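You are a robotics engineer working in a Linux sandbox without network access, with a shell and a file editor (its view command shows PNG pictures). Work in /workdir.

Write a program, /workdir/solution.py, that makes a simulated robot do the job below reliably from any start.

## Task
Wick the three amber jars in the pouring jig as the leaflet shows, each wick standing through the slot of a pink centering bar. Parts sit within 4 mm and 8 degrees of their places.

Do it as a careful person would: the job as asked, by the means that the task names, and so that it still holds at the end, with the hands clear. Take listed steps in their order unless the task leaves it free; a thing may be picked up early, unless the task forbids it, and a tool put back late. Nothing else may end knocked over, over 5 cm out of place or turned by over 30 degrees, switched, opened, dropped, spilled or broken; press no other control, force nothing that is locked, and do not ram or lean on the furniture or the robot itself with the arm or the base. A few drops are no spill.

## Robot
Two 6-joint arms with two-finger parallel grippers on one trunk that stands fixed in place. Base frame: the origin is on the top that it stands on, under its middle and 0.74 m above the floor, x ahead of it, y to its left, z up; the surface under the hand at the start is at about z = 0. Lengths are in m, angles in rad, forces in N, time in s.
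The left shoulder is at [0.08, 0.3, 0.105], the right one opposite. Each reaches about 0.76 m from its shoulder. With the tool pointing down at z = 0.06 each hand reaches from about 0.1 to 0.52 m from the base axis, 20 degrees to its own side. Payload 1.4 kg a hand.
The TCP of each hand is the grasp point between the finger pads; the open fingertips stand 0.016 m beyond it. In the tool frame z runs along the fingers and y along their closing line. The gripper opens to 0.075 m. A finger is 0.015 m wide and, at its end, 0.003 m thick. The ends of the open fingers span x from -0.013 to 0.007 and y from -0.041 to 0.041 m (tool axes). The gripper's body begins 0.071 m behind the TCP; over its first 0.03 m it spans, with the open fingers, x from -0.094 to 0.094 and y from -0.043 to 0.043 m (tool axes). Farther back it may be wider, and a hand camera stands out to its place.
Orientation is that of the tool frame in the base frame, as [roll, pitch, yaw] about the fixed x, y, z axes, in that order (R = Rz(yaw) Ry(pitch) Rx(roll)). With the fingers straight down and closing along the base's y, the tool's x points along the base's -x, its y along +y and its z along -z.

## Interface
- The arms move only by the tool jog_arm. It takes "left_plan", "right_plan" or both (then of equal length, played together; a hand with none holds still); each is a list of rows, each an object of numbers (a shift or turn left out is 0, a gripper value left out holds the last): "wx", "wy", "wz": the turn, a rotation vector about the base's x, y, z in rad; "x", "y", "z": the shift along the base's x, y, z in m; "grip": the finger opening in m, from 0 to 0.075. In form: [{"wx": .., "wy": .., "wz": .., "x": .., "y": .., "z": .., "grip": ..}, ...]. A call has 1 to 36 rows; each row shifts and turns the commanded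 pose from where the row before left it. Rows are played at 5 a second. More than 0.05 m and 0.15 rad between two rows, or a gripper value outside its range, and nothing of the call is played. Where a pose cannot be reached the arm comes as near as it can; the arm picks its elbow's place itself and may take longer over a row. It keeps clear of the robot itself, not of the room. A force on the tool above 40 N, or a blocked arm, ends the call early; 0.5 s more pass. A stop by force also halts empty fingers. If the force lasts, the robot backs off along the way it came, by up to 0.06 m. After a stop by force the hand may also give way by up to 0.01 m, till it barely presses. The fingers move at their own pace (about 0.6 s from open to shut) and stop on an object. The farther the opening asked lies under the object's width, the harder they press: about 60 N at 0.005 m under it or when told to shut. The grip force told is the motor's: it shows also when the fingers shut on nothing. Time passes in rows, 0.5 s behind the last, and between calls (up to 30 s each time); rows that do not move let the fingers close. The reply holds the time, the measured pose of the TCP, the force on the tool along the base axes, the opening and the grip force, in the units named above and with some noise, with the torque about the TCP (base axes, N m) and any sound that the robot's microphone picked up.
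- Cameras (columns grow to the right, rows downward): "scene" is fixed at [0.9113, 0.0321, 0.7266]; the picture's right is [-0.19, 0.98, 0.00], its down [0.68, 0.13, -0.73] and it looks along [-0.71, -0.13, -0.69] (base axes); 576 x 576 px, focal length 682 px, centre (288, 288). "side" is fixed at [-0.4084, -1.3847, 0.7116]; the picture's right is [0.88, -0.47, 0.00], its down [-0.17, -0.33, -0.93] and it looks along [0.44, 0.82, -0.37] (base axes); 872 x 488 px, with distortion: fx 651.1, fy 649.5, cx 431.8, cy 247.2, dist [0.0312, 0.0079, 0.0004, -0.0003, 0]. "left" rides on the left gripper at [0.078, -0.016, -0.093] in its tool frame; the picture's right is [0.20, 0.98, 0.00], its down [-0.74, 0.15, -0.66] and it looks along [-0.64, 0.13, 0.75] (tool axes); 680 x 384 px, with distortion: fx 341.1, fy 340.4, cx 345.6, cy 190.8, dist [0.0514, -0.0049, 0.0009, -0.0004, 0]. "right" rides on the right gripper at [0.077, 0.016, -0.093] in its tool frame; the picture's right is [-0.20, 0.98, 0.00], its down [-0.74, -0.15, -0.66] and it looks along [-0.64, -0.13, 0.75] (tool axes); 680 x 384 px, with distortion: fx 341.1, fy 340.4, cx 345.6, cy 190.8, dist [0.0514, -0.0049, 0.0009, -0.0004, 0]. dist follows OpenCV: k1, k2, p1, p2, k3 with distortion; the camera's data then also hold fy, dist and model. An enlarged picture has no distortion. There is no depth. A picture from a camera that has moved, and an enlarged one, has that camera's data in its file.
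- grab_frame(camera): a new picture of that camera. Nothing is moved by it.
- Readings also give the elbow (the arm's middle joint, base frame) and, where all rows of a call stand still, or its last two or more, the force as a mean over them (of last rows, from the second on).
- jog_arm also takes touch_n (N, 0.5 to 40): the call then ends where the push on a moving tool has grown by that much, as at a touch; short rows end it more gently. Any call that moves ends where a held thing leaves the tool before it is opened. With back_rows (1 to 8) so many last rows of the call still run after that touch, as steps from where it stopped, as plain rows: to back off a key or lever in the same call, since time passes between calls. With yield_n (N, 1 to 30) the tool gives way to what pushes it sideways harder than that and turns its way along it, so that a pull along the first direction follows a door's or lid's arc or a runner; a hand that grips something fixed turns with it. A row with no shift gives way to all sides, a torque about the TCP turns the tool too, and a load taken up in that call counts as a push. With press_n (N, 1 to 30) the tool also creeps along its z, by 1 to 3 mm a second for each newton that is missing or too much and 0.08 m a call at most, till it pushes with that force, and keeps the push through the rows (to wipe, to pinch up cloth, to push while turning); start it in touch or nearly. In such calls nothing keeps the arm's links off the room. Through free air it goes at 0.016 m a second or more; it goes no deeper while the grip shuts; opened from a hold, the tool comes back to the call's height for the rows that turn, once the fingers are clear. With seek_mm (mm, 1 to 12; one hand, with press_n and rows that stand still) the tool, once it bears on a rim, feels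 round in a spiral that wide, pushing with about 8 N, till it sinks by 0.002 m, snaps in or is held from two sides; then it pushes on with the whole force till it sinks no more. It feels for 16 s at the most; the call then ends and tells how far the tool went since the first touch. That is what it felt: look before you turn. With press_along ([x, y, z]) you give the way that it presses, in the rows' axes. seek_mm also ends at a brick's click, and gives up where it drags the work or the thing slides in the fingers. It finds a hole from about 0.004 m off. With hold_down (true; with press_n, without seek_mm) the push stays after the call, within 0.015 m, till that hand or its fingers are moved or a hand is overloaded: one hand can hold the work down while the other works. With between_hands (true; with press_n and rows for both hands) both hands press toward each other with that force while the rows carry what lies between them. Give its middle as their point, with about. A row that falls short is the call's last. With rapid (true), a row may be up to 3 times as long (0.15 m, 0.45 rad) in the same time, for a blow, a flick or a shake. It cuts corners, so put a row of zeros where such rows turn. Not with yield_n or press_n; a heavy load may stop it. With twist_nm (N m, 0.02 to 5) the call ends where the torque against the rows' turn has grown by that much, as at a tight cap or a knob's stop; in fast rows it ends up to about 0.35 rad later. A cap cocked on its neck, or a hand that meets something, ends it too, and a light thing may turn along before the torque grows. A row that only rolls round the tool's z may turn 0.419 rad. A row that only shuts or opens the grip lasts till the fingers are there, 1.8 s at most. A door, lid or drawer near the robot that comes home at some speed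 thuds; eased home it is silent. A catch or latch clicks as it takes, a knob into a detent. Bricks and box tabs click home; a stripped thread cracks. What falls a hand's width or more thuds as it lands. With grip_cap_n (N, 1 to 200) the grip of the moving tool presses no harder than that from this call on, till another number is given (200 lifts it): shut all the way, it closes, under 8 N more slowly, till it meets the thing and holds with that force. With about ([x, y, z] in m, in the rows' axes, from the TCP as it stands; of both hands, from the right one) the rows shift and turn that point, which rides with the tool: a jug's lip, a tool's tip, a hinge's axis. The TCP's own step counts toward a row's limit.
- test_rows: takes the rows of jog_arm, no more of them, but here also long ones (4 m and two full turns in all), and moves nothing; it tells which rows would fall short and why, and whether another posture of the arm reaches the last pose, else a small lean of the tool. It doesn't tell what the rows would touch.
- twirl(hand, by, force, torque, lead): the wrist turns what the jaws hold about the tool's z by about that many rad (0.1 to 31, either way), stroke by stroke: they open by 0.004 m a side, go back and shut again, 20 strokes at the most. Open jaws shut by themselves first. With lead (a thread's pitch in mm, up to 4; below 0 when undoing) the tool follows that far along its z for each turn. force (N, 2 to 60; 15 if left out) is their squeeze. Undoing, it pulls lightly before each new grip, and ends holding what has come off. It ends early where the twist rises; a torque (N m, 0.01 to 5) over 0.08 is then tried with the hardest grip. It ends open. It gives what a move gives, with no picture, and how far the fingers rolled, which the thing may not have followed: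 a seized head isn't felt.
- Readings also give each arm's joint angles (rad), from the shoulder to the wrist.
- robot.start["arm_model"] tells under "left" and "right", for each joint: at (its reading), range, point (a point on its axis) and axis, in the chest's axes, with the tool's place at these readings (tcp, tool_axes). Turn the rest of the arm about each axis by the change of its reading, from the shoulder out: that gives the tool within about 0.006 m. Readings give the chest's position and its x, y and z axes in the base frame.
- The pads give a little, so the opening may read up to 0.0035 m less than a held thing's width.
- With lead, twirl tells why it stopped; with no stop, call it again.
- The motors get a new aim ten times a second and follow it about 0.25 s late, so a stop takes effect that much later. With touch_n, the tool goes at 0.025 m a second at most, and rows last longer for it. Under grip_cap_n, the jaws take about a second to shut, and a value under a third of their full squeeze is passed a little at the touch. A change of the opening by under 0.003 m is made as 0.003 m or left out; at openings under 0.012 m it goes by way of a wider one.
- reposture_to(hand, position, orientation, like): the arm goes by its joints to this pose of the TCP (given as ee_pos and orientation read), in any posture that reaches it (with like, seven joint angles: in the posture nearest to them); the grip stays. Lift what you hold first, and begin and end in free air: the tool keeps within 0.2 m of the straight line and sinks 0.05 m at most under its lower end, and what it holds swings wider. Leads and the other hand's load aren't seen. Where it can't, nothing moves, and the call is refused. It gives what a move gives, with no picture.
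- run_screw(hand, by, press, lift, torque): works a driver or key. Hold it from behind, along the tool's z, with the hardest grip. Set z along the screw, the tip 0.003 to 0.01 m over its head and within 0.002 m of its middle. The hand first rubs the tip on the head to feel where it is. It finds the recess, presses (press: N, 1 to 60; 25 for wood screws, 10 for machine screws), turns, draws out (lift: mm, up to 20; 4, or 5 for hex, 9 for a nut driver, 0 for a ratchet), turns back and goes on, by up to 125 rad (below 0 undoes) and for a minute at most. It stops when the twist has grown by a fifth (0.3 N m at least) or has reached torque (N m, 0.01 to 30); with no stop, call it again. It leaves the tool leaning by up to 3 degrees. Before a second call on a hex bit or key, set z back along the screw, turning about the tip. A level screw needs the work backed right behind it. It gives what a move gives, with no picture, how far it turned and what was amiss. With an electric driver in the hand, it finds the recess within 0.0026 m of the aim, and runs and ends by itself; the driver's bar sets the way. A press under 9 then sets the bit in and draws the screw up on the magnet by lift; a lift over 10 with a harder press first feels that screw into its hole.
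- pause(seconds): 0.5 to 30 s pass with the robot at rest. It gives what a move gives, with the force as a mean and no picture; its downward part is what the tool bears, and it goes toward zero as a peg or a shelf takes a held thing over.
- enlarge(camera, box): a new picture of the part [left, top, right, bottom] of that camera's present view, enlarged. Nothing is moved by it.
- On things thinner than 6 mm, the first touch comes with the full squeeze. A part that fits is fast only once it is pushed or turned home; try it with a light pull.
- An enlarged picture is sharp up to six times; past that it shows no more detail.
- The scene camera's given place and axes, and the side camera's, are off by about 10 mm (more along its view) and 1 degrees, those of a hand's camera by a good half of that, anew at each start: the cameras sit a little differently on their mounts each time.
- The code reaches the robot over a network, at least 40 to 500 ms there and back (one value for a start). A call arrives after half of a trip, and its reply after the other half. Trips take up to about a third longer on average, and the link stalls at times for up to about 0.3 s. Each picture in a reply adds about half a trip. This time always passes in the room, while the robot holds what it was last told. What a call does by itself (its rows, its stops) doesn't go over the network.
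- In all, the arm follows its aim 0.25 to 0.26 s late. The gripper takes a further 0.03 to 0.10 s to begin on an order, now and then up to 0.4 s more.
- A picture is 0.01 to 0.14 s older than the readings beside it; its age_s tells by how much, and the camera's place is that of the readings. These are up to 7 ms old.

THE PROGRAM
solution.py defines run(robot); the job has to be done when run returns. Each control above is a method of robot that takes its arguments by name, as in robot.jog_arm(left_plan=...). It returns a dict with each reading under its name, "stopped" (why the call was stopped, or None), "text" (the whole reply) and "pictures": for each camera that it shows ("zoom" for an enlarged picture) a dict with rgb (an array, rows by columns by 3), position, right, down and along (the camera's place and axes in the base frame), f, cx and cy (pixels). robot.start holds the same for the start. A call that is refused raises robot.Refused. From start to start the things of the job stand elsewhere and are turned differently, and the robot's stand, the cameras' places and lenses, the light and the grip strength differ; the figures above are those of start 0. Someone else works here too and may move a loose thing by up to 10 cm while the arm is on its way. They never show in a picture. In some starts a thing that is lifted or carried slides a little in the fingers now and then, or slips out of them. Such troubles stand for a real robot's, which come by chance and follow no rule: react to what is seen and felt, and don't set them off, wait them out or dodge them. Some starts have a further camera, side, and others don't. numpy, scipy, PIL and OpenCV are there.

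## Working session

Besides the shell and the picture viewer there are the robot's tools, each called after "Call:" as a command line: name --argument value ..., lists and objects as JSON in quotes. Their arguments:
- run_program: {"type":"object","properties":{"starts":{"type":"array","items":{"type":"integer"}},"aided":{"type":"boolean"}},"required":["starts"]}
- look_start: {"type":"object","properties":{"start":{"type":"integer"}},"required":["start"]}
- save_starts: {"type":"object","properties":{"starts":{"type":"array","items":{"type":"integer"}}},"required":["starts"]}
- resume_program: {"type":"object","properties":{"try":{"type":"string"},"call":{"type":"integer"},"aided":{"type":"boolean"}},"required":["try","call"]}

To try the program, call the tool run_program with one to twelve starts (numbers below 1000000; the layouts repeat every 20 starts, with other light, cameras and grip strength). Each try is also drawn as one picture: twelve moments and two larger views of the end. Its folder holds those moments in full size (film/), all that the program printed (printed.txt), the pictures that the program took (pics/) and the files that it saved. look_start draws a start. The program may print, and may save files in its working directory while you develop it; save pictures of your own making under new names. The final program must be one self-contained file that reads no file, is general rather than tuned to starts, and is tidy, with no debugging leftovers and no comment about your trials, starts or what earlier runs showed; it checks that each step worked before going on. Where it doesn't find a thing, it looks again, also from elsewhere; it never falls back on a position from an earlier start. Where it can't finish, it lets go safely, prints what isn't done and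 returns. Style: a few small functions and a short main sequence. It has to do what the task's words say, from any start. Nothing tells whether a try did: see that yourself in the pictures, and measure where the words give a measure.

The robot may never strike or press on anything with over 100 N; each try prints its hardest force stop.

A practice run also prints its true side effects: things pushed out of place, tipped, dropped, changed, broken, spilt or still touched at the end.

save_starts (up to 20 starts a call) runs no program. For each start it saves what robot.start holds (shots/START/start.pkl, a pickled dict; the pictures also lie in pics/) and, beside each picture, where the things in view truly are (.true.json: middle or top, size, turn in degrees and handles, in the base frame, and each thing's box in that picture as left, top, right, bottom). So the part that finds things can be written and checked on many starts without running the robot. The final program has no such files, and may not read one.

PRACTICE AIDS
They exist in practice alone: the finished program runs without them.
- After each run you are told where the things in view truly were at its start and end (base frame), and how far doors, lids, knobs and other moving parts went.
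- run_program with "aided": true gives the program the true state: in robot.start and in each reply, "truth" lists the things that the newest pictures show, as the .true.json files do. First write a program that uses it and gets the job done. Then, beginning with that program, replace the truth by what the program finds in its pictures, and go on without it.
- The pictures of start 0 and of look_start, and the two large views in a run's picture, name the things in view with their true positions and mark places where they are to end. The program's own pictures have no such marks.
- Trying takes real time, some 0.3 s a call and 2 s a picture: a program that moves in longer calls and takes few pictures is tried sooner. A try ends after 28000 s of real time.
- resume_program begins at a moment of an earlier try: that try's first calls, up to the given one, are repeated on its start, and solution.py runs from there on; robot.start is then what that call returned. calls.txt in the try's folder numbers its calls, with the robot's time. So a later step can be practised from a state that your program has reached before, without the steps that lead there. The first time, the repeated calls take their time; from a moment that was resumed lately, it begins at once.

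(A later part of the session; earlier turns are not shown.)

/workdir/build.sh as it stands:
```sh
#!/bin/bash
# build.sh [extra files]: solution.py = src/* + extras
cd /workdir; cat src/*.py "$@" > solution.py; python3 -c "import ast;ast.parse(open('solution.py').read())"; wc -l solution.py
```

```bash
cd /workdir; ./build.sh; md5sum solution.py; grep -n "truth\|pickle\|open(\|dbg\|RESUME\|import " solution.py; sed -n 1,420p solution.py
```

```text
1720 solution.py
65f1389b538dc9757d175311cb1bdc0d  solution.py
7:import itertools
8:from collections import defaultdict, namedtuple
10:import cv2
11:import numpy as np
12:from numpy.linalg import inv, norm
13:from scipy.spatial import ConvexHull
14:from scipy.spatial.transform import Rotation
1555:def is_open(arm, jar):
1591:        thing.local, thing.sure = thing.T @ turned((0 if is_open(arm, thing) else 180, 0, 0)), True
"""Wicks three jars: jars into the jig's pockets, a wick into each jar, a centering bar over each wick.

The jig, as the cameras show it, fixes the frame, and each arm's errors are learnt from pictures of it.
Things are found by their colour and measured by fitting their edges: before a grip, in the hand, and in place.
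A step that does not work out raises Trouble; the job then goes on from what a new look shows.
"""
import itertools
from collections import defaultdict, namedtuple

import cv2
import numpy as np
from numpy.linalg import inv, norm
from scipy.spatial import ConvexHull
from scipy.spatial.transform import Rotation

MM, DEG = 0.001, np.pi / 180
X, Y, Z = np.eye(3)


# ---------------------------------------------------------------- poses

def rot(vector):
    return cv2.Rodrigues(np.array(vector, float))[0]


def rotvec(R):
    return Rotation.from_matrix(R[:3, :3]).as_rotvec()


def pose(place=(0, 0, 0), R=np.eye(3)):
    T = np.eye(4)
    T[:3, :3], T[:3, 3] = R, place
    return T


def from_twist(twist):
    return pose(twist[:3], rot(twist[3:]))


def to_twist(T):
    return np.r_[T[:3, 3], rotvec(T)]


def apply(T, points):
    return np.asarray(points) @ T[:3, :3].T + T[:3, 3]


def shifted(T, shift):
    return pose(T[:3, 3] + shift, T[:3, :3])


def unit(v):
    return v / (norm(v, axis=-1, keepdims=True) + 1e-12)


def spread(mm, degrees):
    """Covariance of a twist from its standard deviations."""
    return np.diag(np.r_[np.ones(3) * mm * MM, np.ones(3) * degrees * DEG] ** 2)


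def reframed(cov, T):
    """The covariance of a twist about the frame T, as seen from the frame that T is given in."""
    R = T[:3, :3]
    slopes = np.block([[R, np.cross(T[:3, 3], R.T).T], [0 * R, R]])
    return slopes @ cov @ slopes.T


# ---------------------------------------------------------------- shapes (mm)

SHARP, ROUND, HOLE, PLAIN = range(4)


class Shape:
    """Convex solids of one colour, with points along their edges.

    An edge row holds: point, tangent, the normals of its two faces, kind. `details` are further such rows.
    The last `plain` solids have no colour to go by; glass shows its colour only `rim` inside its outline.
    """

    def __init__(self, colour, solids, spacing=2.0, details=(), plain=0, rim=0):
        self.colour, self.rim = colour, rim * MM
        self.corners = [np.array(solid, float) * MM for solid in solids]
        self.planes, rows = [], list(details)
        for index, corners in enumerate(self.corners):
            hull = ConvexHull(corners)
            self.planes.append(np.unique(hull.equations.round(6), axis=0))
            for i, k in itertools.product(range(len(hull.simplices)), range(3)):
                j = hull.neighbors[i, k]
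                n1, n2 = hull.equations[[i, j], :3]
                if i < j and n1 @ n2 < 1 - 1e-6:
                    a, b = corners[np.delete(hull.simplices[i], k)] / MM
                    kind = PLAIN if index >= len(solids) - plain else ROUND if n1 @ n2 > 0.9 else SHARP
                    rows += edge(a, b, n1, n2, kind, spacing)
        self.edges = np.array(rows)
        self.cloud = np.unique(np.vstack([*self.corners, self.edges[::len(rows) // 120 + 1, :3]]), axis=0)
        self.middle = (self.cloud.min(0) + self.cloud.max(0)) / 2
        self.radius = norm(self.cloud - self.middle, axis=1).max()

    def distance(self, points):
        """A lower bound of each point's distance from the shape; below 0 inside it."""
        return np.min([(points @ planes[:, :3].T + planes[:, 3]).max(-1) for planes in self.planes], 0)


def edge(a, b, n1, n2, kind, spacing):
    """The rows of a straight edge from a to b."""
    a, b = np.array(a, float), np.array(b, float)
    count = max(1, round(norm(b - a) / spacing))
    return [np.r_[(a + (b - a) * (i + 0.5) / count) * MM, unit(b - a), n1, n2, kind] for i in range(count)]


def box(xs, ys, zs):
    return list(itertools.product(xs, ys, zs))


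def ring(radius, z, count=60):
    return [(radius * np.cos(a), radius * np.sin(a), z) for a in np.arange(count) * 2 * np.pi / count]


def mouth(x, radius, z, chamfer):
    """The edges of a round, chamfered hole in a top face."""
    rows = []
    for out in np.array(ring(1, 0)):
        along, slope = np.cross(Z, out), unit(Z - out)
        rows.append(np.r_[(x * X + radius * out + (z - chamfer) * Z) * MM, along, slope, -out, HOLE])
        rows.append(np.r_[(x * X + (radius + chamfer) * out + z * Z) * MM, along, Z, slope, ROUND])
    return rows


def slot(half_x, half_y, z):
    """The edges of an oblong hole in a face that looks along the sign of z."""
    corners = [np.array([sx * half_x, sy * half_y, z]) for sx, sy in ((1, 1), (-1, 1), (-1, -1), (1, -1))]
    return [row for a, b in zip(corners, corners[1:] + corners[:1])
            for row in edge(a, b, np.sign(z) * Z, -unit((a + b) * (X + Y)), HOLE, 1.0)]


POCKETS, BOARD_TOP, JIG_TOP = (-88, 0, 88), 0.012, 0.034
JIG = Shape('wood', [box((-135, 135), (-42, 42), (0, 22))], 3.0,
            [row for x in POCKETS for row in mouth(x, 28.7, 22, 1.6)])
BOARD = Shape('grey', [box((-250, 250), (-65, 215), (-12, 0))], 8.0)
JAR = Shape('amber', [ring(28, -30) + ring(28, 30)], 3.0, rim=3.5)
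TIP = [row for x in (-0.9, 0.9) for row in edge((x, -6, 46), (x, 6, 46), np.sign(x) * X, Z, SHARP, 0.35)]
WICK = Shape('wick', [box((-0.9, 0.9), (-6.4, 6.4), (-39, 46)), box((-11, 11), (-11, 11), (-46, -45))], 1.5, TIP, 1)
BOSS = [(x, np.clip(y, -12, 12), z) for x, y, z in ring(24.4, -3) + ring(24, -8) if abs(y) < 12.5]
BAR = Shape('pink', [box((-38, 38), (-12, 12), (-3, 8)), BOSS], 2.0, slot(1.8, 7.4, 8) + slot(3.7, 9.4, -8))


def finger(side):
    """A finger in the tool's frame, from cuts through it: z, its span along x, its span along y."""
    levels = [(13.3, 6.6, -5.3, 0, 2.8), (-13.4, 6.7, -28.1, 0.75, 7.5),
              (-55, 7, -66.3, 3.5, 24.7), (-78, 8, -86, 3, 26)]
    cuts = [box((near, far), (side * inner, side * outer), (z,)) for z, near, far, inner, outer in levels]
    shape = Shape('black', [a + b for a, b in zip(cuts, cuts[1:])], 1.5)
    height, steep, kind = shape.edges[:, 2], np.abs(shape.edges[:, 5]) > 0.3, shape.edges[:, 12]
    shape.edges = shape.edges[(steep | (height > 0.012)) & (height > -0.05) & (kind == SHARP)]
    return shape


FINGERS = {side: finger(side) for side in (1, -1)}
PALM = Shape('black', [box((-96, 12), (-48, 48), (-104, -69)), box((-76, -10), (-33, 33), (-200, -102)),
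                       box((-120, -76), (-33, 33), (-200, -135))], 10)
CAMERA = Shape('black', [box((-18, 18), (-17, 17), (-30, 4)), box((-12, 12), (0, 95), (-30, -8))], 6)
UPPER_ARM = Shape('white', [box((-35, 35), (-40, 40), (-35, 290))], 15)
FOREARM = Shape('white', [box((-90, 35), (-40, 40), (-25, 30)) + box((-35, 35), (-40, 40), (-35, 290))], 15)
SHOULDER = Shape('black', [ring(42, 0, 12) + ring(42, 135, 12)], 15)
TRUNK = Shape('black', [ring(55, 0, 12) + ring(55, 90, 12), box((-25, 25), (-25, 25), (90, 700))], 20)
LEAFLET = Shape('white', [box((-260, 260), (238, 450), (-12,)) + box((-260, 260), (345, 390), (255,))], 20)


# ---------------------------------------------------------------- vision

class Body:
    """Something with a pose. With a covariance the pose may be fitted; with a parent it rides on that."""

    def __init__(self, T, shape=None, cov=None, parent=None):
        self.shape, self.parent = shape, parent
        self.expect(T, cov)

    def expect(self, T, cov):
        self.local, self.prior, self.cov, self.doubt = T, T, cov, cov

    @property
    def T(self):
        return self.local if self.parent is None else self.parent.T @ self.local

    def surprise(self):
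        """The squared distance from the prior, in standard deviations."""
        off = to_twist(inv(self.prior) @ self.local)
        return off @ inv(self.cov) @ off

    def chain(self):
        return [self] + (self.parent.chain() if self.parent else [])


def ramp(value, low, high):
    return np.clip((value - low) / (high - low), 0, 1)


def colour_map(rgb, colour):
    """How well each pixel fits a named colour, from 0 to 1, with the hue of glaring pixels set right."""
    hue, sat, value = cv2.split(cv2.cvtColor(rgb, cv2.COLOR_RGB2HSV))
    hue = (hue + 90) % 360 - 90
    glare = ramp(value, 0.92, 0.98)
    hue -= glare * ramp(sat, 0.6, 0.45) * 0.7 * np.clip(hue - np.clip(hue, -40, 36), -22, 26)
    sat = sat * value / (value + 0.03)
    if colour == 'pink':
        bleached = (ramp(value, 0.8, 0.92) + glare) * ramp(hue, -18, -28)
        return ramp(hue + 4 * bleached, -65, -50) * ramp(hue, 0, -8) * ramp(sat * (1 + 2.2 * bleached), 0.15, 0.3)
    if colour == 'amber':
        return ramp(hue, -15, -5) * ramp(hue, 37, 29) * ramp(sat, 0.3, 0.6)
    if colour == 'wick':
        return ramp(hue, 3, 12) * ramp(hue - 11 * glare, 38, 31) * ramp(sat, 0.3, 0.55)
    if colour == 'wood':
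        return ramp(hue, 22, 30) * ramp(hue, 55, 47) * ramp(sat, 0.03, 0.35) ** 0.6
    if colour == 'black':
        return ramp(value, 0.6, 0.2) * ramp(sat * value, 0.15, 0.08)
    return ramp(sat, 0.3, 0.12) * ramp(value, 0.1, 0.25)


class View(Body):
    """A picture without distortion, with the pose of its camera and what may block its sight."""

    def __init__(self, picture, T, parent, blockers=()):
        super().__init__(T, parent=parent)
        self.focal = np.array([picture['f'], picture.get('fy', picture['f'])])
        self.centre = np.array([picture['cx'], picture['cy']]) - 0.5
        self.image = np.ascontiguousarray(picture['rgb'], np.uint8)
        if 'dist' in picture:
            K = np.array([[self.focal[0], 0, self.centre[0]], [0, self.focal[1], self.centre[1]], [0, 0, 1]])
            self.image = cv2.undistort(self.image, K, np.array(picture['dist'], float))
        self.border = np.array([20, 10] if 'dist' in picture else [0, 0])
        self.size, self.blockers, self.white = np.array(self.image.shape[1::-1]), list(blockers), 255

    def project(self, points):
        """The points' pixels and depths."""
        local = apply(inv(self.T), points)
        depth = np.maximum(local[..., 2], 1e-3)
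        return local[..., :2] / depth[..., None] * self.focal + self.centre, depth

    def inside(self, pixels, margin=5):
        return np.all((pixels > self.border + margin) & (pixels < self.size - 1 - self.border - margin), axis=-1)

    def sees(self, points, others, but=None):
        """Which points lie in the picture with nothing known before them."""
        pixels, depth = self.project(points)
        eye, seen = self.T[:3, 3], self.inside(pixels) & (depth > 0.02)
        rays, distance = unit(points - eye), norm(points - eye, axis=1)
        for body in [*self.blockers, *others]:
            if body is not but:
                seen[seen] = first_hit(eye, rays[seen], body, MM) > distance[seen] - 0.002
        return seen

    def patch(self, pixels, margin):
        """The part of the picture round the pixels, and where they lie in it."""
        low = np.clip(pixels.reshape(-1, 2).min(0) - margin, 0, self.size - 2).astype(int)
        high = np.clip(pixels.reshape(-1, 2).max(0) + margin, low + 2, self.size).astype(int)
        rgb = np.minimum(self.image[low[1]:high[1], low[0]:high[0]] / np.float32(self.white), 1)
        return cv2.GaussianBlur(rgb, (0, 0), 0.6), pixels - low

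    def sample(self, colour, pixels, blur):
        """Red, green, blue and the fit to the colour at an array of pixels."""
        rgb, pixels = self.patch(pixels, 3 * blur + 4)
        layer = np.dstack([np.sqrt(rgb + 0.02), colour_map(rgb, colour)])
        layer = cv2.GaussianBlur(layer, (2 * round(2.5 * blur) + 1,) * 2, blur) if blur > 0.7 else layer
        table = pixels.reshape(-1, *pixels.shape[-2:]).astype(np.float32)
        values = cv2.remap(layer, table, None, cv2.INTER_LINEAR, borderMode=cv2.BORDER_REPLICATE)
        return values.reshape(*pixels.shape[:-1], 4)


def first_hit(origin, rays, body, grow=0.0):
    """How far each ray runs before it enters the body."""
    back = inv(body.T)
    origin, rays = apply(back, origin), rays @ back[:3, :3].T
    nearest = np.full(len(rays), np.inf)
    offset = body.shape.middle - origin
    close = np.flatnonzero(offset @ offset - np.maximum(rays @ offset, 0) ** 2 < (body.shape.radius + 2 * grow) ** 2)
    for planes in body.shape.planes if len(close) else []:
        rate = rays[close] @ planes[:, :3].T
        run = (grow - planes[:, :3] @ origin - planes[:, 3]) / np.where(np.abs(rate) < 1e-9, 1e-9, rate)
        enter, leave = np.where(rate < 0, run, 0).max(1), np.where(rate >= 0, run, np.inf).min(1)
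        nearest[close] = np.minimum(nearest[close], np.where(enter < leave, enter, np.inf))
    return nearest


class Contour:
    """The edges of a thing that a view should show, and the colour steps found near them."""

    def __init__(self, view, thing, others):
        self.view, self.thing = view, thing
        rows, T, eye = thing.shape.edges, thing.T, view.T[:3, 3]
        points, kind = apply(T, rows[:, :3]), rows[:, 12]
        tangent, n1, n2 = (rows[:, i:i + 3] @ T[:3, :3].T for i in (3, 6, 9))
        rays = unit(points - eye)
        front1, front2 = np.sum(n1 * rays, 1) < 0, np.sum(n2 * rays, 1) < 0
        pixels, depth = view.project(points)
        keep = np.where(kind == ROUND, front1 != front2, np.where(kind == HOLE, front1, front1 | front2))
        crosswise = norm(np.cross(tangent, rays), axis=1) > 0.2
        keep = np.flatnonzero(keep & view.inside(pixels) & (depth > 0.02) & crosswise)
        distance = norm(points - eye, axis=1)
        keep = keep[first_hit(eye, rays[keep], thing) > distance[keep] - 0.004]
        self.possible = len(keep)
        keep = keep[view.sees(points[keep], others, thing)]
        out = unit(np.cross(tangent[keep], rays[keep]))
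        out *= np.sign(np.sum(out * (n1 + n2)[keep], 1))[:, None]
        self.local, self.pixels = rows[keep, :3], pixels[keep]
        self.scale = view.focal[0] / depth[keep]
        along = view.project(points[keep] + 1e-4 * tangent[keep])[0] - self.pixels
        self.normal = unit(along[:, ::-1] * (1, -1))
        outward = view.project(points[keep] + 1e-4 * out)[0] - self.pixels
        self.normal *= np.sign(np.sum(self.normal * outward, 1))[:, None]
        self.inset = thing.shape.rim * self.scale[:, None] * self.normal
        beside = unit(points[keep] + 0.5 * MM * out - eye)
        self.hole, self.plain = kind[keep] == HOLE, kind[keep] == PLAIN
        self.outline = np.isinf(first_hit(eye, beside, thing)) & ~self.plain

    def scan(self, span, coloured=True):
        """Finds the steps within span (m) of each edge point, and weighs them by their colours or by strength alone."""
        self.span = np.maximum(span * self.scale, 2.5)
        step = self.span / 12
        offsets = step[:, None] * np.arange(-18, 19)
        across = self.pixels[:, None] + offsets[..., None] * self.normal[:, None]
        along = self.normal[:, None, ::-1] * (1, -1) * np.maximum(step, 1.2)[:, None, None]
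        lines = np.array([across - along, across, across + along, across - self.inset[:, None]])
        samples = self.view.sample(self.thing.shape.colour, lines, np.median(step))
        profile = samples[:3].mean(0)
        slope = (profile[:, 4:, :3] - profile[:, :-4, :3])[:, 3:-3]
        light = slope.mean(2)
        strength = np.sqrt(light ** 2 + 3 * np.sum((slope - light[..., None]) ** 2, 2))
        before, here, after = strength[:, :-2], strength[:, 1:-1], strength[:, 2:]
        peak = (here >= before) & (here > after)
        between = (after - before) / (4 * here - 2 * before - 2 * after + 1e-9)
        self.found = offsets[:, 6:-6] + step[:, None] * peak * between
        inner, outer = np.maximum(profile, samples[3])[:, :-12, 3], profile[:, 12:, 3]
        parting = np.clip(inner - outer, 0, 1)
        fits = np.where(self.outline[:, None], 0.15 + 0.35 * inner + 0.5 * parting, 0.1 + 0.4 * inner)
        fits = np.where(self.hole[:, None], 0.1 + 0.7 * (light[:, 1:-1] < 0), fits)
        fits[self.plain] = 0.4
        rank = np.sqrt(here / (here.max(1, keepdims=True) + 1e-9))
        self.weight = peak * (fits if coloured else 1) * here ** 2 / (here ** 2 + 0.04 ** 2) * rank

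    def match(self, width):
        """Per edge point: the miss in pixels, its trust, and how the miss grows as the point moves."""
        points = apply(self.thing.T, self.local)
        pixels, depth = self.view.project(points)
        misses = self.found - np.sum((pixels - self.pixels) * self.normal, 1)[:, None]
        likely = self.weight * np.exp(-0.5 * (misses / (width * self.span[:, None])) ** 2)
        rows, best = np.arange(len(points)), likely.argmax(1)
        gain = self.normal * self.view.focal
        gain = np.c_[gain, -np.sum(gain * (pixels - self.view.centre) / self.view.focal, 1)] / depth[:, None]
        return misses[rows, best], likely[rows, best], points, gain @ self.view.T[:3, :3].T


def contours(pairs, others):
    return [c for c in (Contour(view, thing, others) for view, thing in pairs) if len(c.local) > 3]


def refine(bodies, pairs, others, spans):
    """Moves the bodies till the edges of each (view, thing) pair lie on those in the picture."""
    size = 6 * len(bodies)
    for span in spans:
        seen = contours(pairs, others)
        for contour in seen:
            contour.scan(span * MM)
        for width in (0.6, 0.45, 0.33, 0.25):
            stiffness, pull = np.zeros((size, size)), np.zeros(size)
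            for contour in seen:
                miss, trust, points, gain = contour.match(width)
                J = np.zeros((len(miss), size))
                for i, body in enumerate(bodies):
                    sign = (body in contour.thing.chain()) - (body in contour.view.chain())
                    R, origin = body.T[:3, :3], body.T[:3, 3]
                    J[:, 6 * i:6 * i + 6] = sign * np.c_[gain @ R, np.cross(points - origin, gain) @ R]
                noise = 1.0 + (0.3 * MM * contour.scale) ** 2 + (0.2 * contour.span) ** 2
                weight = trust / (trust + 0.15) / noise
                stiffness += J.T @ (J * weight[:, None])
                pull += J.T @ (miss * weight)
            for i, body in enumerate(bodies):
                part, hold = slice(6 * i, 6 * i + 6), inv(body.cov)
                stiffness[part, part] += hold
                pull[part] -= hold @ to_twist(inv(body.prior) @ body.local)
            for body, twist in zip(bodies, np.linalg.solve(stiffness, pull).reshape(-1, 6)):
                body.local = body.local @ from_twist(twist)
    for i, body in enumerate(bodies):
        body.doubt = inv(stiffness)[6 * i:6 * i + 6, 6 * i:6 * i + 6]


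def search(body, pairs, others, spans, tries=600):
    """Draws poses of one body about its prior and homes in on the one whose outlines part the colours best."""
    rng, cov = np.random.default_rng(0), body.cov
    for span in spans:
        twists = rng.multivariate_normal(np.zeros(6), cov, tries, method='cholesky')
        twists[0] = 0
        turns = Rotation.from_rotvec(twists[:, 3:]).as_matrix()
        off = twists + to_twist(inv(body.prior) @ body.local)
        scores, count = np.zeros(tries), 1
        for c in contours(pairs, others):
            pick = np.flatnonzero(c.outline)[::max(1, c.outline.sum() // 120)]
            if not len(pick):
                continue
            points = apply(inv(body.T) @ c.thing.T, c.local[pick])
            if body in c.thing.chain():
                points = points @ turns.transpose(0, 2, 1) + twists[:, None, :3]
            else:
                points = (points - twists[:, None, :3]) @ turns
            pixels = c.view.project(apply(body.T, points))[0]
            reach = max(span * MM * np.median(c.scale), 1.5)
            sides = np.array([pixels - c.inset[pick] / 2 + k * reach * c.normal[pick] for k in (-1, 1)])
            inner, outer = c.view.sample(c.thing.shape.colour, sides, 0.6 * reach)[..., 3]
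            scores += np.sum((inner - outer) * c.view.inside(pixels, 0), 1)
            count += len(pick)
        scores = scores / count - 0.004 * np.sum(off @ inv(body.cov) * off, 1)
        best = twists[np.argsort(-scores)[:tries // 25]]
        body.local = body.local @ from_twist(best[:5].mean(0))
        cov = np.cov(best.T) + 0.15 * cov


def seek(body, pairs, others, span, tries=1000):
    """Like search, but by the colour steps within span (mm) of all edges; colour alone misleads on glass."""
    rng, cov, tables, slopes = np.random.default_rng(0), body.cov, [], []
    for contour in contours(pairs, others):
        contour.scan(span * MM)
```

```bash
cd /workdir; sed -n 420,900p solution.py
```

```text
        contour.scan(span * MM)
        _, _, points, gain = contour.match(1)
        R, origin = body.T[:3, :3], body.T[:3, 3]
        slopes.append(np.c_[gain @ R, np.cross(points - origin, gain) @ R] * 12 / contour.span[:, None])
        tables.append(np.max(contour.weight[:, None] * np.exp(-0.5 * (np.arange(-16, 17)[:, None] - (
            contour.found * 12 / contour.span[:, None])[:, None]) ** 2), 2))
    if tables:
        table, slope, best = np.vstack(tables), np.vstack(slopes), np.zeros((1, 6))
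        for _ in range(5):
            twists = best[rng.integers(len(best), size=tries)]
            twists += rng.multivariate_normal(np.zeros(6), cov, tries, method='cholesky')
            off = twists + to_twist(inv(body.prior) @ body.local)
            scores = table[np.arange(len(table)), np.clip(twists @ slope.T + 16.5, 0, 32).astype(int)].mean(1)
            scores -= 0.003 * np.sum(off @ inv(body.cov) * off, 1)
            best, cov = twists[np.argsort(-scores)[:tries // 40]], cov / 5
        body.local = body.local @ from_twist(best[0])


def agreement(pairs, others, span=2, outlines=True, coloured=True):
    """How well the pictures bear out the holes and outlines (0 to 1), and the share of the edges in sight."""
    trusts, shown, possible = [np.zeros(1 if outlines else 6)], 0, 1
    for view, thing in pairs:
        c = Contour(view, thing, others)
        shown, possible = shown + len(c.local), possible + c.possible
        if len(c.local) > 3:
            c.scan(span * MM, coloured)
            trusts.append(c.match(0.3)[1][c.outline & outlines | c.hole])
    return np.concatenate(trusts).mean(), shown / possible


# ---------------------------------------------------------------- kinematics

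JOINTS = [0, 1, 3, 4, 5, 6]
ERROR_SIZES = np.r_[[2.5 * DEG] * 6,                          # joint zeros
                    0.02, 0.02, 0.008, [1 * DEG] * 3,         # the arm's foot
                    [0.7 * DEG] * 6,                          # sag per N m
                    [0.7 * MM] * 3, [0.2 * DEG] * 3,          # the tool
                    [0.5 * MM] * 3, [0.12 * DEG] * 3]         # the rest, which holds near one posture only


def tool_down(heading, pitch=0.0):
    """Fingers down, the camera looking along the heading, the tips swung ahead by the pitch."""
    return rot(heading * Z) @ rot(-pitch * Y) @ np.diag([-1.0, 1, -1])


class Chain:
    """An arm's kinematics, with errors (joint zeros, base, tool, sag) that are learnt from its camera."""

    def __init__(self, start, side):
        model, chest = start['arm_model'][side], np.array(start['chest position'])
        self.at, self.limits = np.array(model['at'])[JOINTS], np.array(model['range'])[JOINTS]
        self.points, self.axes = np.array(model['point'])[JOINTS] + chest, unit(np.array(model['axis'])[JOINTS])
        self.tool = pose(model['tcp'] + chest, Rotation.from_matrix(np.array(model['tool_axes']).T).as_matrix())
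        self.errors, self.cov = np.zeros(30), np.diag(ERROR_SIZES ** 2)

    def frames(self, q, base=np.eye(4)):
        """Tool poses, joint points and joint axes for rows of joint angles."""
        T, points, axes = np.tile(base, (len(q), 1, 1)), [], []
        for angle, point, axis in zip((q - self.at).T, self.points, self.axes):
            points.append(T[:, :3, :3] @ point + T[:, :3, 3])
            axes.append(T[:, :3, :3] @ axis)
            step = np.tile(np.eye(4), (len(q), 1, 1))
            step[:, :3, :3] = Rotation.from_rotvec(np.outer(angle, axis)).as_matrix()
            step[:, :3, 3] = point - step[:, :3, :3] @ point
            T = T @ step
        return T @ self.tool, np.stack(points, 1), np.stack(axes, 1)

    def true_frames(self, q, errors=None):
        """The same with the errors applied."""
        zeros, base, sag, tool, rest = (self.errors if errors is None else errors).reshape(5, 6)
        T, points, axes = self.frames(q + zeros)
        lever = (T @ [-0.03, 0, -0.12, 1])[:, None, :3] - points
        load = np.sum(np.cross(lever, -12 * Z) * axes, -1)
        foot = pose(self.points[0])
        T, points, axes = self.frames(q + zeros + sag * load, foot @ from_twist(base) @ inv(foot))
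        return T @ from_twist(tool + rest), points, axes

    def solve(self, poses, frames=None, near=None):
        """Joint angles for tool poses, and how far they stay from their limits (below 0: out of reach)."""
        poses, frames = np.reshape(poses, (-1, 4, 4)), frames or self.true_frames
        wrist = (poses @ [-0.04, 0, -0.17, 1])[:, :2] - self.points[0, :2]
        bearing = np.arctan2(wrist[:, 1], wrist[:, 0])
        roll = (np.arctan2(-poses[:, 0, 1], poses[:, 1, 1]) - bearing + np.pi) % (2 * np.pi) - np.pi
        q = np.tile(self.at if near is None else near, (len(poses), 1))
        if near is None:
            q[:, 0], q[:, 5] = bearing * self.axes[0, 2], roll * np.sign(self.axes[5, 2])
        for _ in range(25):
            T, points, axes = frames(q)
            turn = Rotation.from_matrix(poses[:, :3, :3] @ T[:, :3, :3].transpose(0, 2, 1)).as_rotvec()
            miss = np.c_[poses[:, :3, 3] - T[:, :3, 3], 0.3 * turn]
            if np.abs(miss).max() < 1e-5:
                break
            J = np.concatenate([np.cross(axes, T[:, None, :3, 3] - points), 0.3 * axes], -1)
            step = np.linalg.solve(J @ J.transpose(0, 2, 1) + 1e-5 * np.eye(6), J @ miss[..., None])[..., 0]
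            q = q + step * 0.5 / np.maximum(np.abs(step).max(1, keepdims=True), 0.5)
        margin = np.minimum(q - self.limits[:, 0], self.limits[:, 1] - q).min(1)
        return q, np.where(np.abs(miss).max(1) < 2e-4, margin, -1)

    def predict(self, q):
        """The true tool pose, its covariance, and its slopes by the errors."""
        T = self.true_frames(q[None])[0][0]
        slopes = np.transpose([to_twist(inv(T) @ self.true_frames(q[None], self.errors + step)[0][0]) / 1e-4
                               for step in 1e-4 * np.eye(30)])
        return T, slopes @ self.cov @ slopes.T + spread(0.15, 0.04), slopes

    def learn(self, q, hand):
        """Kalman step from a hand that was fitted to pictures with predict() as its prior."""
        T, cov, slopes = self.predict(q)
        gain = self.cov @ slopes.T @ inv(cov)
        change = gain @ to_twist(inv(T) @ hand.T)
        self.cov = self.cov - gain @ (cov - hand.doubt) @ gain.T
        self.cov += np.diag((0.002 * ERROR_SIZES) ** 2) + np.diag((0.03 * change) ** 2)
        self.errors = self.errors + change

    def forget(self, turned):
        """Lets the posture-bound errors fade as the joints turn."""
        keep = np.r_[np.ones(24), np.full(6, np.exp(-turned / 0.6))]
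        self.errors = self.errors * keep
        self.cov = self.cov * np.outer(keep, keep) + np.diag((1 - keep ** 2) * ERROR_SIZES ** 2)


# ---------------------------------------------------------------- arms

OPEN, TOUCH = 0.075, 6.5
TIPS = np.array([0, 0, 0.013])


class Trouble(Exception):
    """A step did not work out."""


def camera_pose(picture):
    axes = np.column_stack([picture['right'], picture['down'], picture['along']])
    return pose(picture['position'], Rotation.from_matrix(axes).as_matrix())


def clearance(parts, obstacles, enough=0.03):
    """About the least distance between any of the parts and any obstacle or the table."""
    least = enough
    placed = [(other.shape, other.T) for other in obstacles]
    middles = np.array([apply(T, shape.middle) for shape, T in placed]).reshape(-1, 3)
    radii = np.array([shape.radius for shape, _ in placed])
    for part in parts:
        here = part.T
        least = min(least, apply(here, part.shape.cloud)[:, 2].min())
        apart = norm(middles - apply(here, part.shape.middle), axis=1) - radii - part.shape.radius
        for i in np.flatnonzero(apart < least):
            shape, T = placed[i]
            between = inv(T) @ here
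            least = min(least, shape.distance(apply(between, part.shape.cloud)).min(),
                        part.shape.distance(apply(inv(between), shape.cloud)).min())
    return least


def rows_between(start, end, stride, swing):
    """Equal rows for jog_arm, none longer than the stride and the swing."""
    shift, turn = end[:3, 3] - start[:3, 3], rotvec(end[:3, :3] @ start[:3, :3].T)
    count = int(max(norm(shift) / stride, norm(turn) / swing)) + 1
    return [dict(zip(('x', 'y', 'z', 'wx', 'wy', 'wz'), (np.r_[shift, turn] / count).tolist())) for _ in range(count)]


class Arm:
    """One arm, moved by true tool poses in the jig's world."""

    def __init__(self, cell, side, start):
        self.cell, self.side, self.sign = cell, side, 1 if side == 'left' else -1
        self.chain, self.q, self.load, self.fixes, self.trail = Chain(start, side), None, None, 0, []
        self.read(start)
        self.lens = start['pictures'][side]
        self.mount = inv(self.reading) @ camera_pose(self.lens)

    def read(self, reply):
        """Takes over a reply's readings."""
        value = lambda name: reply[f'{self.side}_{name}']
        self.reading = pose(value('ee_pos'), Rotation.from_euler('xyz', value('orientation')).as_matrix())
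        self.gap, self.force = value('finger_gap'), np.array(value('contact_force'))
        q = self.chain.solve(self.reading, self.chain.frames, np.array(value('joint angles'))[JOINTS])[0][0]
        self.chain.forget(0 if self.q is None else norm(q - self.q))
        self.q = q
        self.renew()

    def renew(self):
        """Works out where hand and shoulder truly are."""
        T, cov, _ = self.chain.predict(self.q)
        self.hand = Body(T, cov=cov)
        self.shoulder = Body(pose((self.chain.points[0] + self.chain.errors[6:9]) * (X + Y)), SHOULDER)
        if self.load:
            self.load.parent = self.hand

    def parts(self, hand, gap):
        """Two fingers, palm and camera of the hand."""
        fingers = [Body(pose(side * gap / 2 * Y), shape, parent=hand) for side, shape in FINGERS.items()]
        return fingers + [Body(np.eye(4), PALM, parent=hand), Body(self.mount, CAMERA, parent=hand)]

    def links(self, q):
        """Upper arm and forearm at these joint angles."""
        _, (points,), (axes,) = self.chain.true_frames(q[None])
        return [Body(pose(at, np.column_stack([np.cross(axes[1], way), axes[1], way])), shape)
                for at, way, shape in zip(points[1:], unit(np.diff(points[1:], axis=0)), (UPPER_ARM, FOREARM))]

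    def bearing(self, point):
        return np.arctan2(*(point - self.shoulder.T[:3, 3])[1::-1])

    def reachable(self, T):
        """The pose, leaned outward no more than it takes to reach it."""
        axis = rot(self.bearing(T[:3, 3]) * Z) @ -Y
        poses = [pose(T[:3, 3], rot(axis * lean * DEG) @ T[:3, :3]) for lean in range(0, 60, 3)]
        margin = self.chain.solve(poses)[1]
        return poses[np.argmax(np.minimum(margin, 4 * DEG))]

    def lookout(self, x, y, heading, pitch, z=0.19):
        """A pose to look from; y and the heading (degrees) count toward the arm's own side."""
        place = np.array([x, self.sign * y, z])
        roll = np.clip(self.sign * heading * DEG - self.bearing(place), -95 * DEG, 95 * DEG)
        return self.reachable(pose(place, tool_down(self.bearing(place) + roll, pitch * DEG)))

    def jog(self, rows):
        """Plays rows; returns why they were stopped, if they were."""
        for first in range(0, len(rows), 36):
            reply = self.cell.robot.jog_arm(**{self.side + '_plan': rows[first:first + 36]})
            for arm in self.cell.arms:
                arm.read(reply)
            if self.load and (not self.holds(self.load.grasp) or 'left the tool' in (reply['stopped'] or '')):
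                lost, self.load = self.load, None
                self.cell.forget(lost)
                raise Trouble(f'a {lost.kind.name} slipped out of the fingers')
            if reply['stopped']:
                return reply['stopped']

    def rows(self, path, stride, swing=0.12):
        """The rows that lead through a path of joint angles."""
        poses = [self.reading, *self.chain.frames(path)[0]]
        return [row for a, b in zip(poses, poses[1:]) for row in rows_between(a, b, stride, swing)]

    def may_go(self, T, nearer):
        """Whether the arm gets to the pose, and by so much nearer, without meeting the robot itself."""
        posts = [self.cell.trunk] + [arm.shoulder for arm in self.cell.arms]
        way = min(((post.T - T)[:3, 3] * (X + Y) for post in posts), key=norm)
        if norm(way) > 0.2:
            return True
        q = self.chain.solve(shifted(T, nearer * unit(way)))[0][0]
        rows = self.rows(np.linspace(self.q, q, 9)[1:], 1, 4)
        return 'meet' not in self.cell.robot.test_rows(**{self.side + '_plan': rows})['text']

    def step(self, T, stride=0.008):
        """A short straight move."""
        q, margin = self.chain.solve(T, near=self.q)
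        if margin[0] < -2 * DEG:
            raise Trouble(f'the {self.side} arm cannot reach its aim')
        rows = self.rows(q, stride)
        self.trail += rows
        return self.jog(rows)

    def retrace(self, mark):
        """Undoes the steps since the trail was this long, and with them any push that they built up."""
        self.jog([{axis: -value for axis, value in row.items()} for row in self.trail[mark:][::-1]])

    def ease(self, mark, start):
        """Takes back most of what those steps asked beyond the way made since the start, lest the hand spring off."""
        push = sum(np.array([row[axis] for axis in 'xyz']) for row in self.trail[mark:]) - (self.reading - start)[:3, 3]
        if norm(push) > 0.0045:
            self.jog(rows_between(pose(push), pose(0.003 * unit(push)), 0.004, 1))

    def settle(self, T, within=0.6 * MM, tries=5):
        """Corrects what the soft joints fell short by."""
        for _ in range(tries):
            miss = to_twist(inv(T) @ self.hand.T)
            if norm(miss[:3]) < within and norm(miss[3:]) < 15 * within:
                break
            if self.step(T):
                raise Trouble(f'the {self.side} arm was stopped')

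    def advance(self, T, stride=0.005):
        """Goes straight to T in short steps and stops where something holds it back; returns how far short it is."""
        start, lag = self.hand.T, 0
        way, along = to_twist(inv(start) @ T), unit((T - start)[:3, 3])
        count = int(norm(way[:3]) / stride) + 1
        short = lambda aim: (aim - self.hand.T)[:3, 3] @ along
        for k in range(1, count + 4):
            aim = start @ from_twist(way * min(1, k / count))
            stopped = self.step(aim)
            lag += short(aim)
            if stopped or -self.force @ along > TOUCH or lag > 0.012 or k >= count and short(T) < 0.6 * MM:
                break
        return short(T)

    def grip(self, gap):
        if gap == 0 or abs(gap - self.gap) > 0.002:
            self.jog([{'grip': float(gap)}, {'x': 0.0}])

    def holds(self, grasp):
        return max(grasp.width - 0.005, 0.1 * MM) < self.gap < grasp.width + 0.003

    def room(self, T, gap, obstacles, load=None):
        """The clearance that the hand and its load would have at this pose."""
        hand = Body(T)
        carried = [Body(load.local, load.shape, parent=hand)] if load else []
        return clearance(self.parts(hand, gap) + carried, obstacles)

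    def route(self, goal, height):
        """Joint angles along a way up to the height, across, and down to the goal."""
        legs = []
        for T in (self.hand.T, goal):
            rises = np.linspace(0, max(height - T[2, 3], 0), int(max(height - T[2, 3], 0) / 0.02) + 2)[1:]
            legs.append(self.chain.solve([self.reachable(shifted(T, rise * Z)) for rise in rises])[0])
        count = int(np.abs(legs[1][-1] - legs[0][-1]).max() / 0.07) + 2
        return np.vstack([legs[0][:-1], np.linspace(legs[0][-1], legs[1][-1], count), legs[1][-2::-1],
                          self.chain.solve(goal)[0]])

    def travel(self, goal, lowest=0.0):
        """Goes to the goal by the lowest way that keeps clear of everything known."""
        self.cell.aim = goal
        if self.chain.solve(goal)[1][0] < -2 * DEG:
            raise Trouble(f'the {self.side} arm cannot reach its aim')
        obstacles = self.cell.obstacles(self, [self.load])
        room = lambda T: self.room(T, self.gap, obstacles, self.load)
        ends = [(T[:3, 3], room(T)) for T in (self.hand.T, goal)]
        best = None
        for height in np.arange(max(lowest, min(self.hand.T[2, 3], goal[2, 3])), 0.33, 0.025):
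            path = self.route(goal, height)
            poses = self.chain.true_frames(path)[0]
            lack = max(min(0.018, *(gap + 0.3 * norm(T[:3, 3] - at) - MM for at, gap in ends)) - room(T) for T in poses)
            if best is None or lack < best[0] - MM:
                best = lack, path
            if lack <= 0:
                break
        if best[0] > 0.012:
            raise Trouble(f'the {self.side} arm finds no free way')
        if self.jog(self.rows(best[1], 0.025)):
            raise Trouble(f'the {self.side} arm was stopped on its way')


# ---------------------------------------------------------------- the parts

def probes(inner, outer):
    """Points that should (+1) and should not (-1) show a thing's colour, its origin first."""
    return np.array([(*p, 1) for p in [(0, 0, 0), *inner]] + [(*p, -1) for p in outer]) * (MM, MM, MM, 1)


def turned(degrees):
    return pose(R=rot(np.array(degrees) * DEG))


Take = namedtuple('Take', 'cost T gap')


class Grasp:
    """The tool's pose in a part's frame, from where the fingertips touch it (mm), turned and then pitched.

    The fingers may come in askew by one of the slack angles: shutting, they turn the part square.
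    Set down on the board, the grasp's frame is turned by `down`; from there the part settles by itself.
    """

    def __init__(self, touch, pitch, width, cost, turn=(0, 0, 0), slack=((0, 0, 0),), down=(0, 0, 0)):
        frame = pose(np.array(touch) * MM) @ turned(turn)
        tool = pose(R=tool_down(0, pitch * DEG)) @ pose(-TIPS)
        self.T, self.down, self.width = frame @ tool, (turned(down) @ inv(frame))[:3, :3], width * MM
        self.takes = [Take(cost + (norm(skew) / 10) ** 2 + tight, frame @ turned(skew) @ tool,
                           min(OPEN, (width + spare + 0.3 * norm(skew)) * MM))
                      for skew in slack for tight, spare in ((0, 18), (1.5, 9))]


class Kind:
    """One sort of part: how it looks, rests, is gripped and goes into its place.

    seat: its height over the board when in place. entry: how far above that it first meets the work.
    `grasps` take it to its place; `helpers` only serve to set it down in a handier way.
    """

    def __init__(self, name, shape, probes, rests, turns, seat, entry, grasps, helpers):
        self.name, self.shape, self.probes = name, shape, probes
        self.rests = [turned(turn)[:3, :3] for turn in rests]
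        self.turns = [turned(360 * i / turns * Z) for i in range(turns)]
        self.ups = [rest[2] @ turn[:3, :3] for rest in self.rests for turn in self.turns] + [-Z]
        self.seat, self.entry, self.grasps, self.helpers = seat * MM, entry * MM, grasps, helpers

    def settled(self, R):
        """The nearest way of resting on a level surface."""
        up = max(self.ups, key=lambda up: up @ R[2])
        return R @ rot(unit(np.cross(up, R[2])) * np.arccos(min(1, up @ R[2])))

    def stands(self, grasp):
        """Whether it ends upright when set down from this grasp."""
        return self.settled(grasp.down)[2, 2] > 0.5

    def resting(self, R, spot, ground):
        """The pose in which it meets the ground, let down over a spot."""
        points = self.shape.cloud @ R.T + spot * (X + Y)
        return pose((*spot[:2], np.max(ground(points) - points[:, 2])), R)


ROLLS, TWISTS = box(range(-21, 22, 7), (0,), (0,)), box((0,), (0,), (-14, 0, 14))
SKEWS = box(range(-35, 36, 7), (0,), (-20, 0, 20))
JARS = Kind(
    'jar', JAR, probes(ring(23, -24, 6) + ring(23, 24, 6), ring(42, 0, 6)),
    rests=[(0, 0, 0), (0, 90, 0)], turns=24, seat=36, entry=16,
    grasps=[Grasp((0, 0, 4), pitch, 56, abs(pitch - 10) / 30) for pitch in (0, 10, 20, 30, 45)],
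    helpers=[Grasp((0, 0, 0), pitch, 56, 1 + abs(lean) / 12, down=(0, lean, 0)) for pitch, lean in
             ((45, 0), (55, 0), (-45, 0), (-55, -8), (105, 90), (-75, -90), (135, 90), (-135, -90))]
    + [Grasp((0, -side * 12, 0), 0, 60, 10, (side * 90, 0, 0), down=(0, -15, 0)) for side in (1, -1)])
WICKS = Kind(
    'wick', WICK, probes(box((0,), (0,), (-32, -20, -10, 10, 20, 32, 42)),
                         ring(16, 10, 4) + 2 * box((0,), (0,), (-62, 62))),
    rests=[(0, 0, 0), (0, 96, 0), (93, 0, 0)], turns=2, seat=57, entry=56,
    grasps=[Grasp((0, 0, 29), pitch, 1.8, abs(pitch - 12) / 15, (0, 0, 90)) for pitch in (10, 15, 20, 25, 35, 45, 55)],
    helpers=[Grasp((0, 0, 0), pitch, width, 1, (0, 0, turn), TWISTS)
             for width, turn in ((12.7, 0), (1.8, 90)) for pitch in (60, -56)]
    + [Grasp((np.sign(pitch) * deep, 0, -18), pitch, width, 8, (0, 0, turn), TWISTS, (0, np.sign(pitch) * 95, 0))
       for deep, width, turn in ((3, 12.7, 0), (0, 1.8, 90)) for pitch in (110, -80)])
BARS = Kind(
    'bar', BAR, probes(box((-33, -17, 17, 33), (-8, 8), (2,)),
                       box((-25, 25), (-24, 24), (0,)) + box((-50, 50), (0,), (0,))),
    rests=[(0, 0, 0), (90, 0, 0), (180, 0, 0)], turns=2, seat=69, entry=42,
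    grasps=[Grasp((0, 0, z), pitch, 24, abs(pitch - 10) / 30 + max(z, 0), slack=ROLLS)
            for pitch in (-10, 0, 10, 20) for z in (-1.5, 1.5)],
    helpers=[Grasp((x, 0, 1), pitch, 24, 2 + abs(x) / 10, slack=SKEWS) for x in (0, 25, -25) for pitch in (0, 20, 38)]
    + [Grasp((x, side * 3, z), pitch, width, abs(pitch) / 30 + abs(x) / 10,
             (-side * 90, 0, 0), SKEWS, (-side * 52, 0, 0))
       for x, z, width, pitches in ((0, 0, 16, (-15, 0, 15, 30, 42)), (-22, 0, 16, (-15, 0, 15, 30, 42)),
                                    (21, 0, 16, (-10, 0, 10)), (32, 2.5, 11, (-10, 0, 10)))
       for pitch in pitches for side in (1, -1)]
    + [Grasp((x, 0, 1), pitch, 24, 2, (180, 0, 0), ROLLS, (0, lean, 0))
       for x, pitch, lean in ((27, -36, -106), (-27, 40, 106))]
    + [Grasp((x, 0, 2), pitch, 24, 10, (180, 0, 0), SKEWS) for x in (0, 25, -25) for pitch in (0, 30)])
KINDS = JARS, WICKS, BARS


class Thing(Body):
    """A jar, wick or bar.

    level: it rests on one flat surface. sure: its top is known. pushed: it has to be set into its place again.
    """

    def __init__(self, kind, T, level):
        super().__init__(T, kind.shape)
        self.kind, self.level, self.sure, self.pushed = kind, level, kind is not JARS, False
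        self.grasp, self.seatings = None, 0
        self.loosen(5)

    @property
    def upright(self):
        return self.T[2, 2] > 0.75

    def loosen(self, mm):
        """Expects it to rest within about so many millimetres of where it was.

        A jar's turn about its axis does not show, a wick's only faintly.
        """
        T = pose(self.T[:3, 3], self.kind.settled(self.T[:3, :3])) if self.level else self.T
        hidden = self.kind is JARS and (abs(T[2, 2]) > 0.5 or not self.level) or self.kind is WICKS and mm < 2
        spin = 0.1 if hidden else 3 * mm
        if self.level:
            cov = reframed(spread((mm, mm, 0.7), (0.7, 0.7, spin)), pose(R=T[:3, :3].T))
        else:
            cov = spread(mm, (2 * mm, 2 * mm, spin))
        self.parent = None
        self.expect(T, cov)

    def stay(self, mm):
        """Expects it on its seat and turned as before, but slid by about so many millimetres."""
        T = pose((*self.T[:2, 3], BOARD_TOP + self.kind.seat), self.kind.settled(self.T[:3, :3]))
        self.expect(T, spread((mm, mm, 0.3), (0.3, 0.3, 0.1)))

    def grip(self, arm, local, mm):
        """Expects it between the pads: slid a little, swung if held off its middle, canted if they stand too wide."""
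        cant = 2.5 * mm if arm.gap > self.grasp.width - 0.15 * MM else 0.6
        swing = mm * max(1.2, norm(arm.hand.T[:2, :3] @ (local[:3, 3] - TIPS)) / 0.008)
        self.parent, self.level = arm.hand, False
        self.expect(local, reframed(spread((mm, 0.3, mm), (cant, swing, 0.6)), inv(local) @ pose(TIPS / 2)))


# ---------------------------------------------------------------- finding things

SPOTS = np.array([(x, y, 0) for x in np.arange(0.06, 0.58, 0.005) for y in np.arange(-0.5, 0.5, 0.005)])
FAINT, CLEAR = 0.28, 0.35
HEADINGS = [rot(angle * DEG * Z) for angle in range(0, 360, 12)]


def votes(colour, points, views, others, alike=()):
    """How well the points have the colour, as a mean over the views that see them before nothing of like colour."""
    total, count = np.zeros(len(points)), np.zeros(len(points))
```

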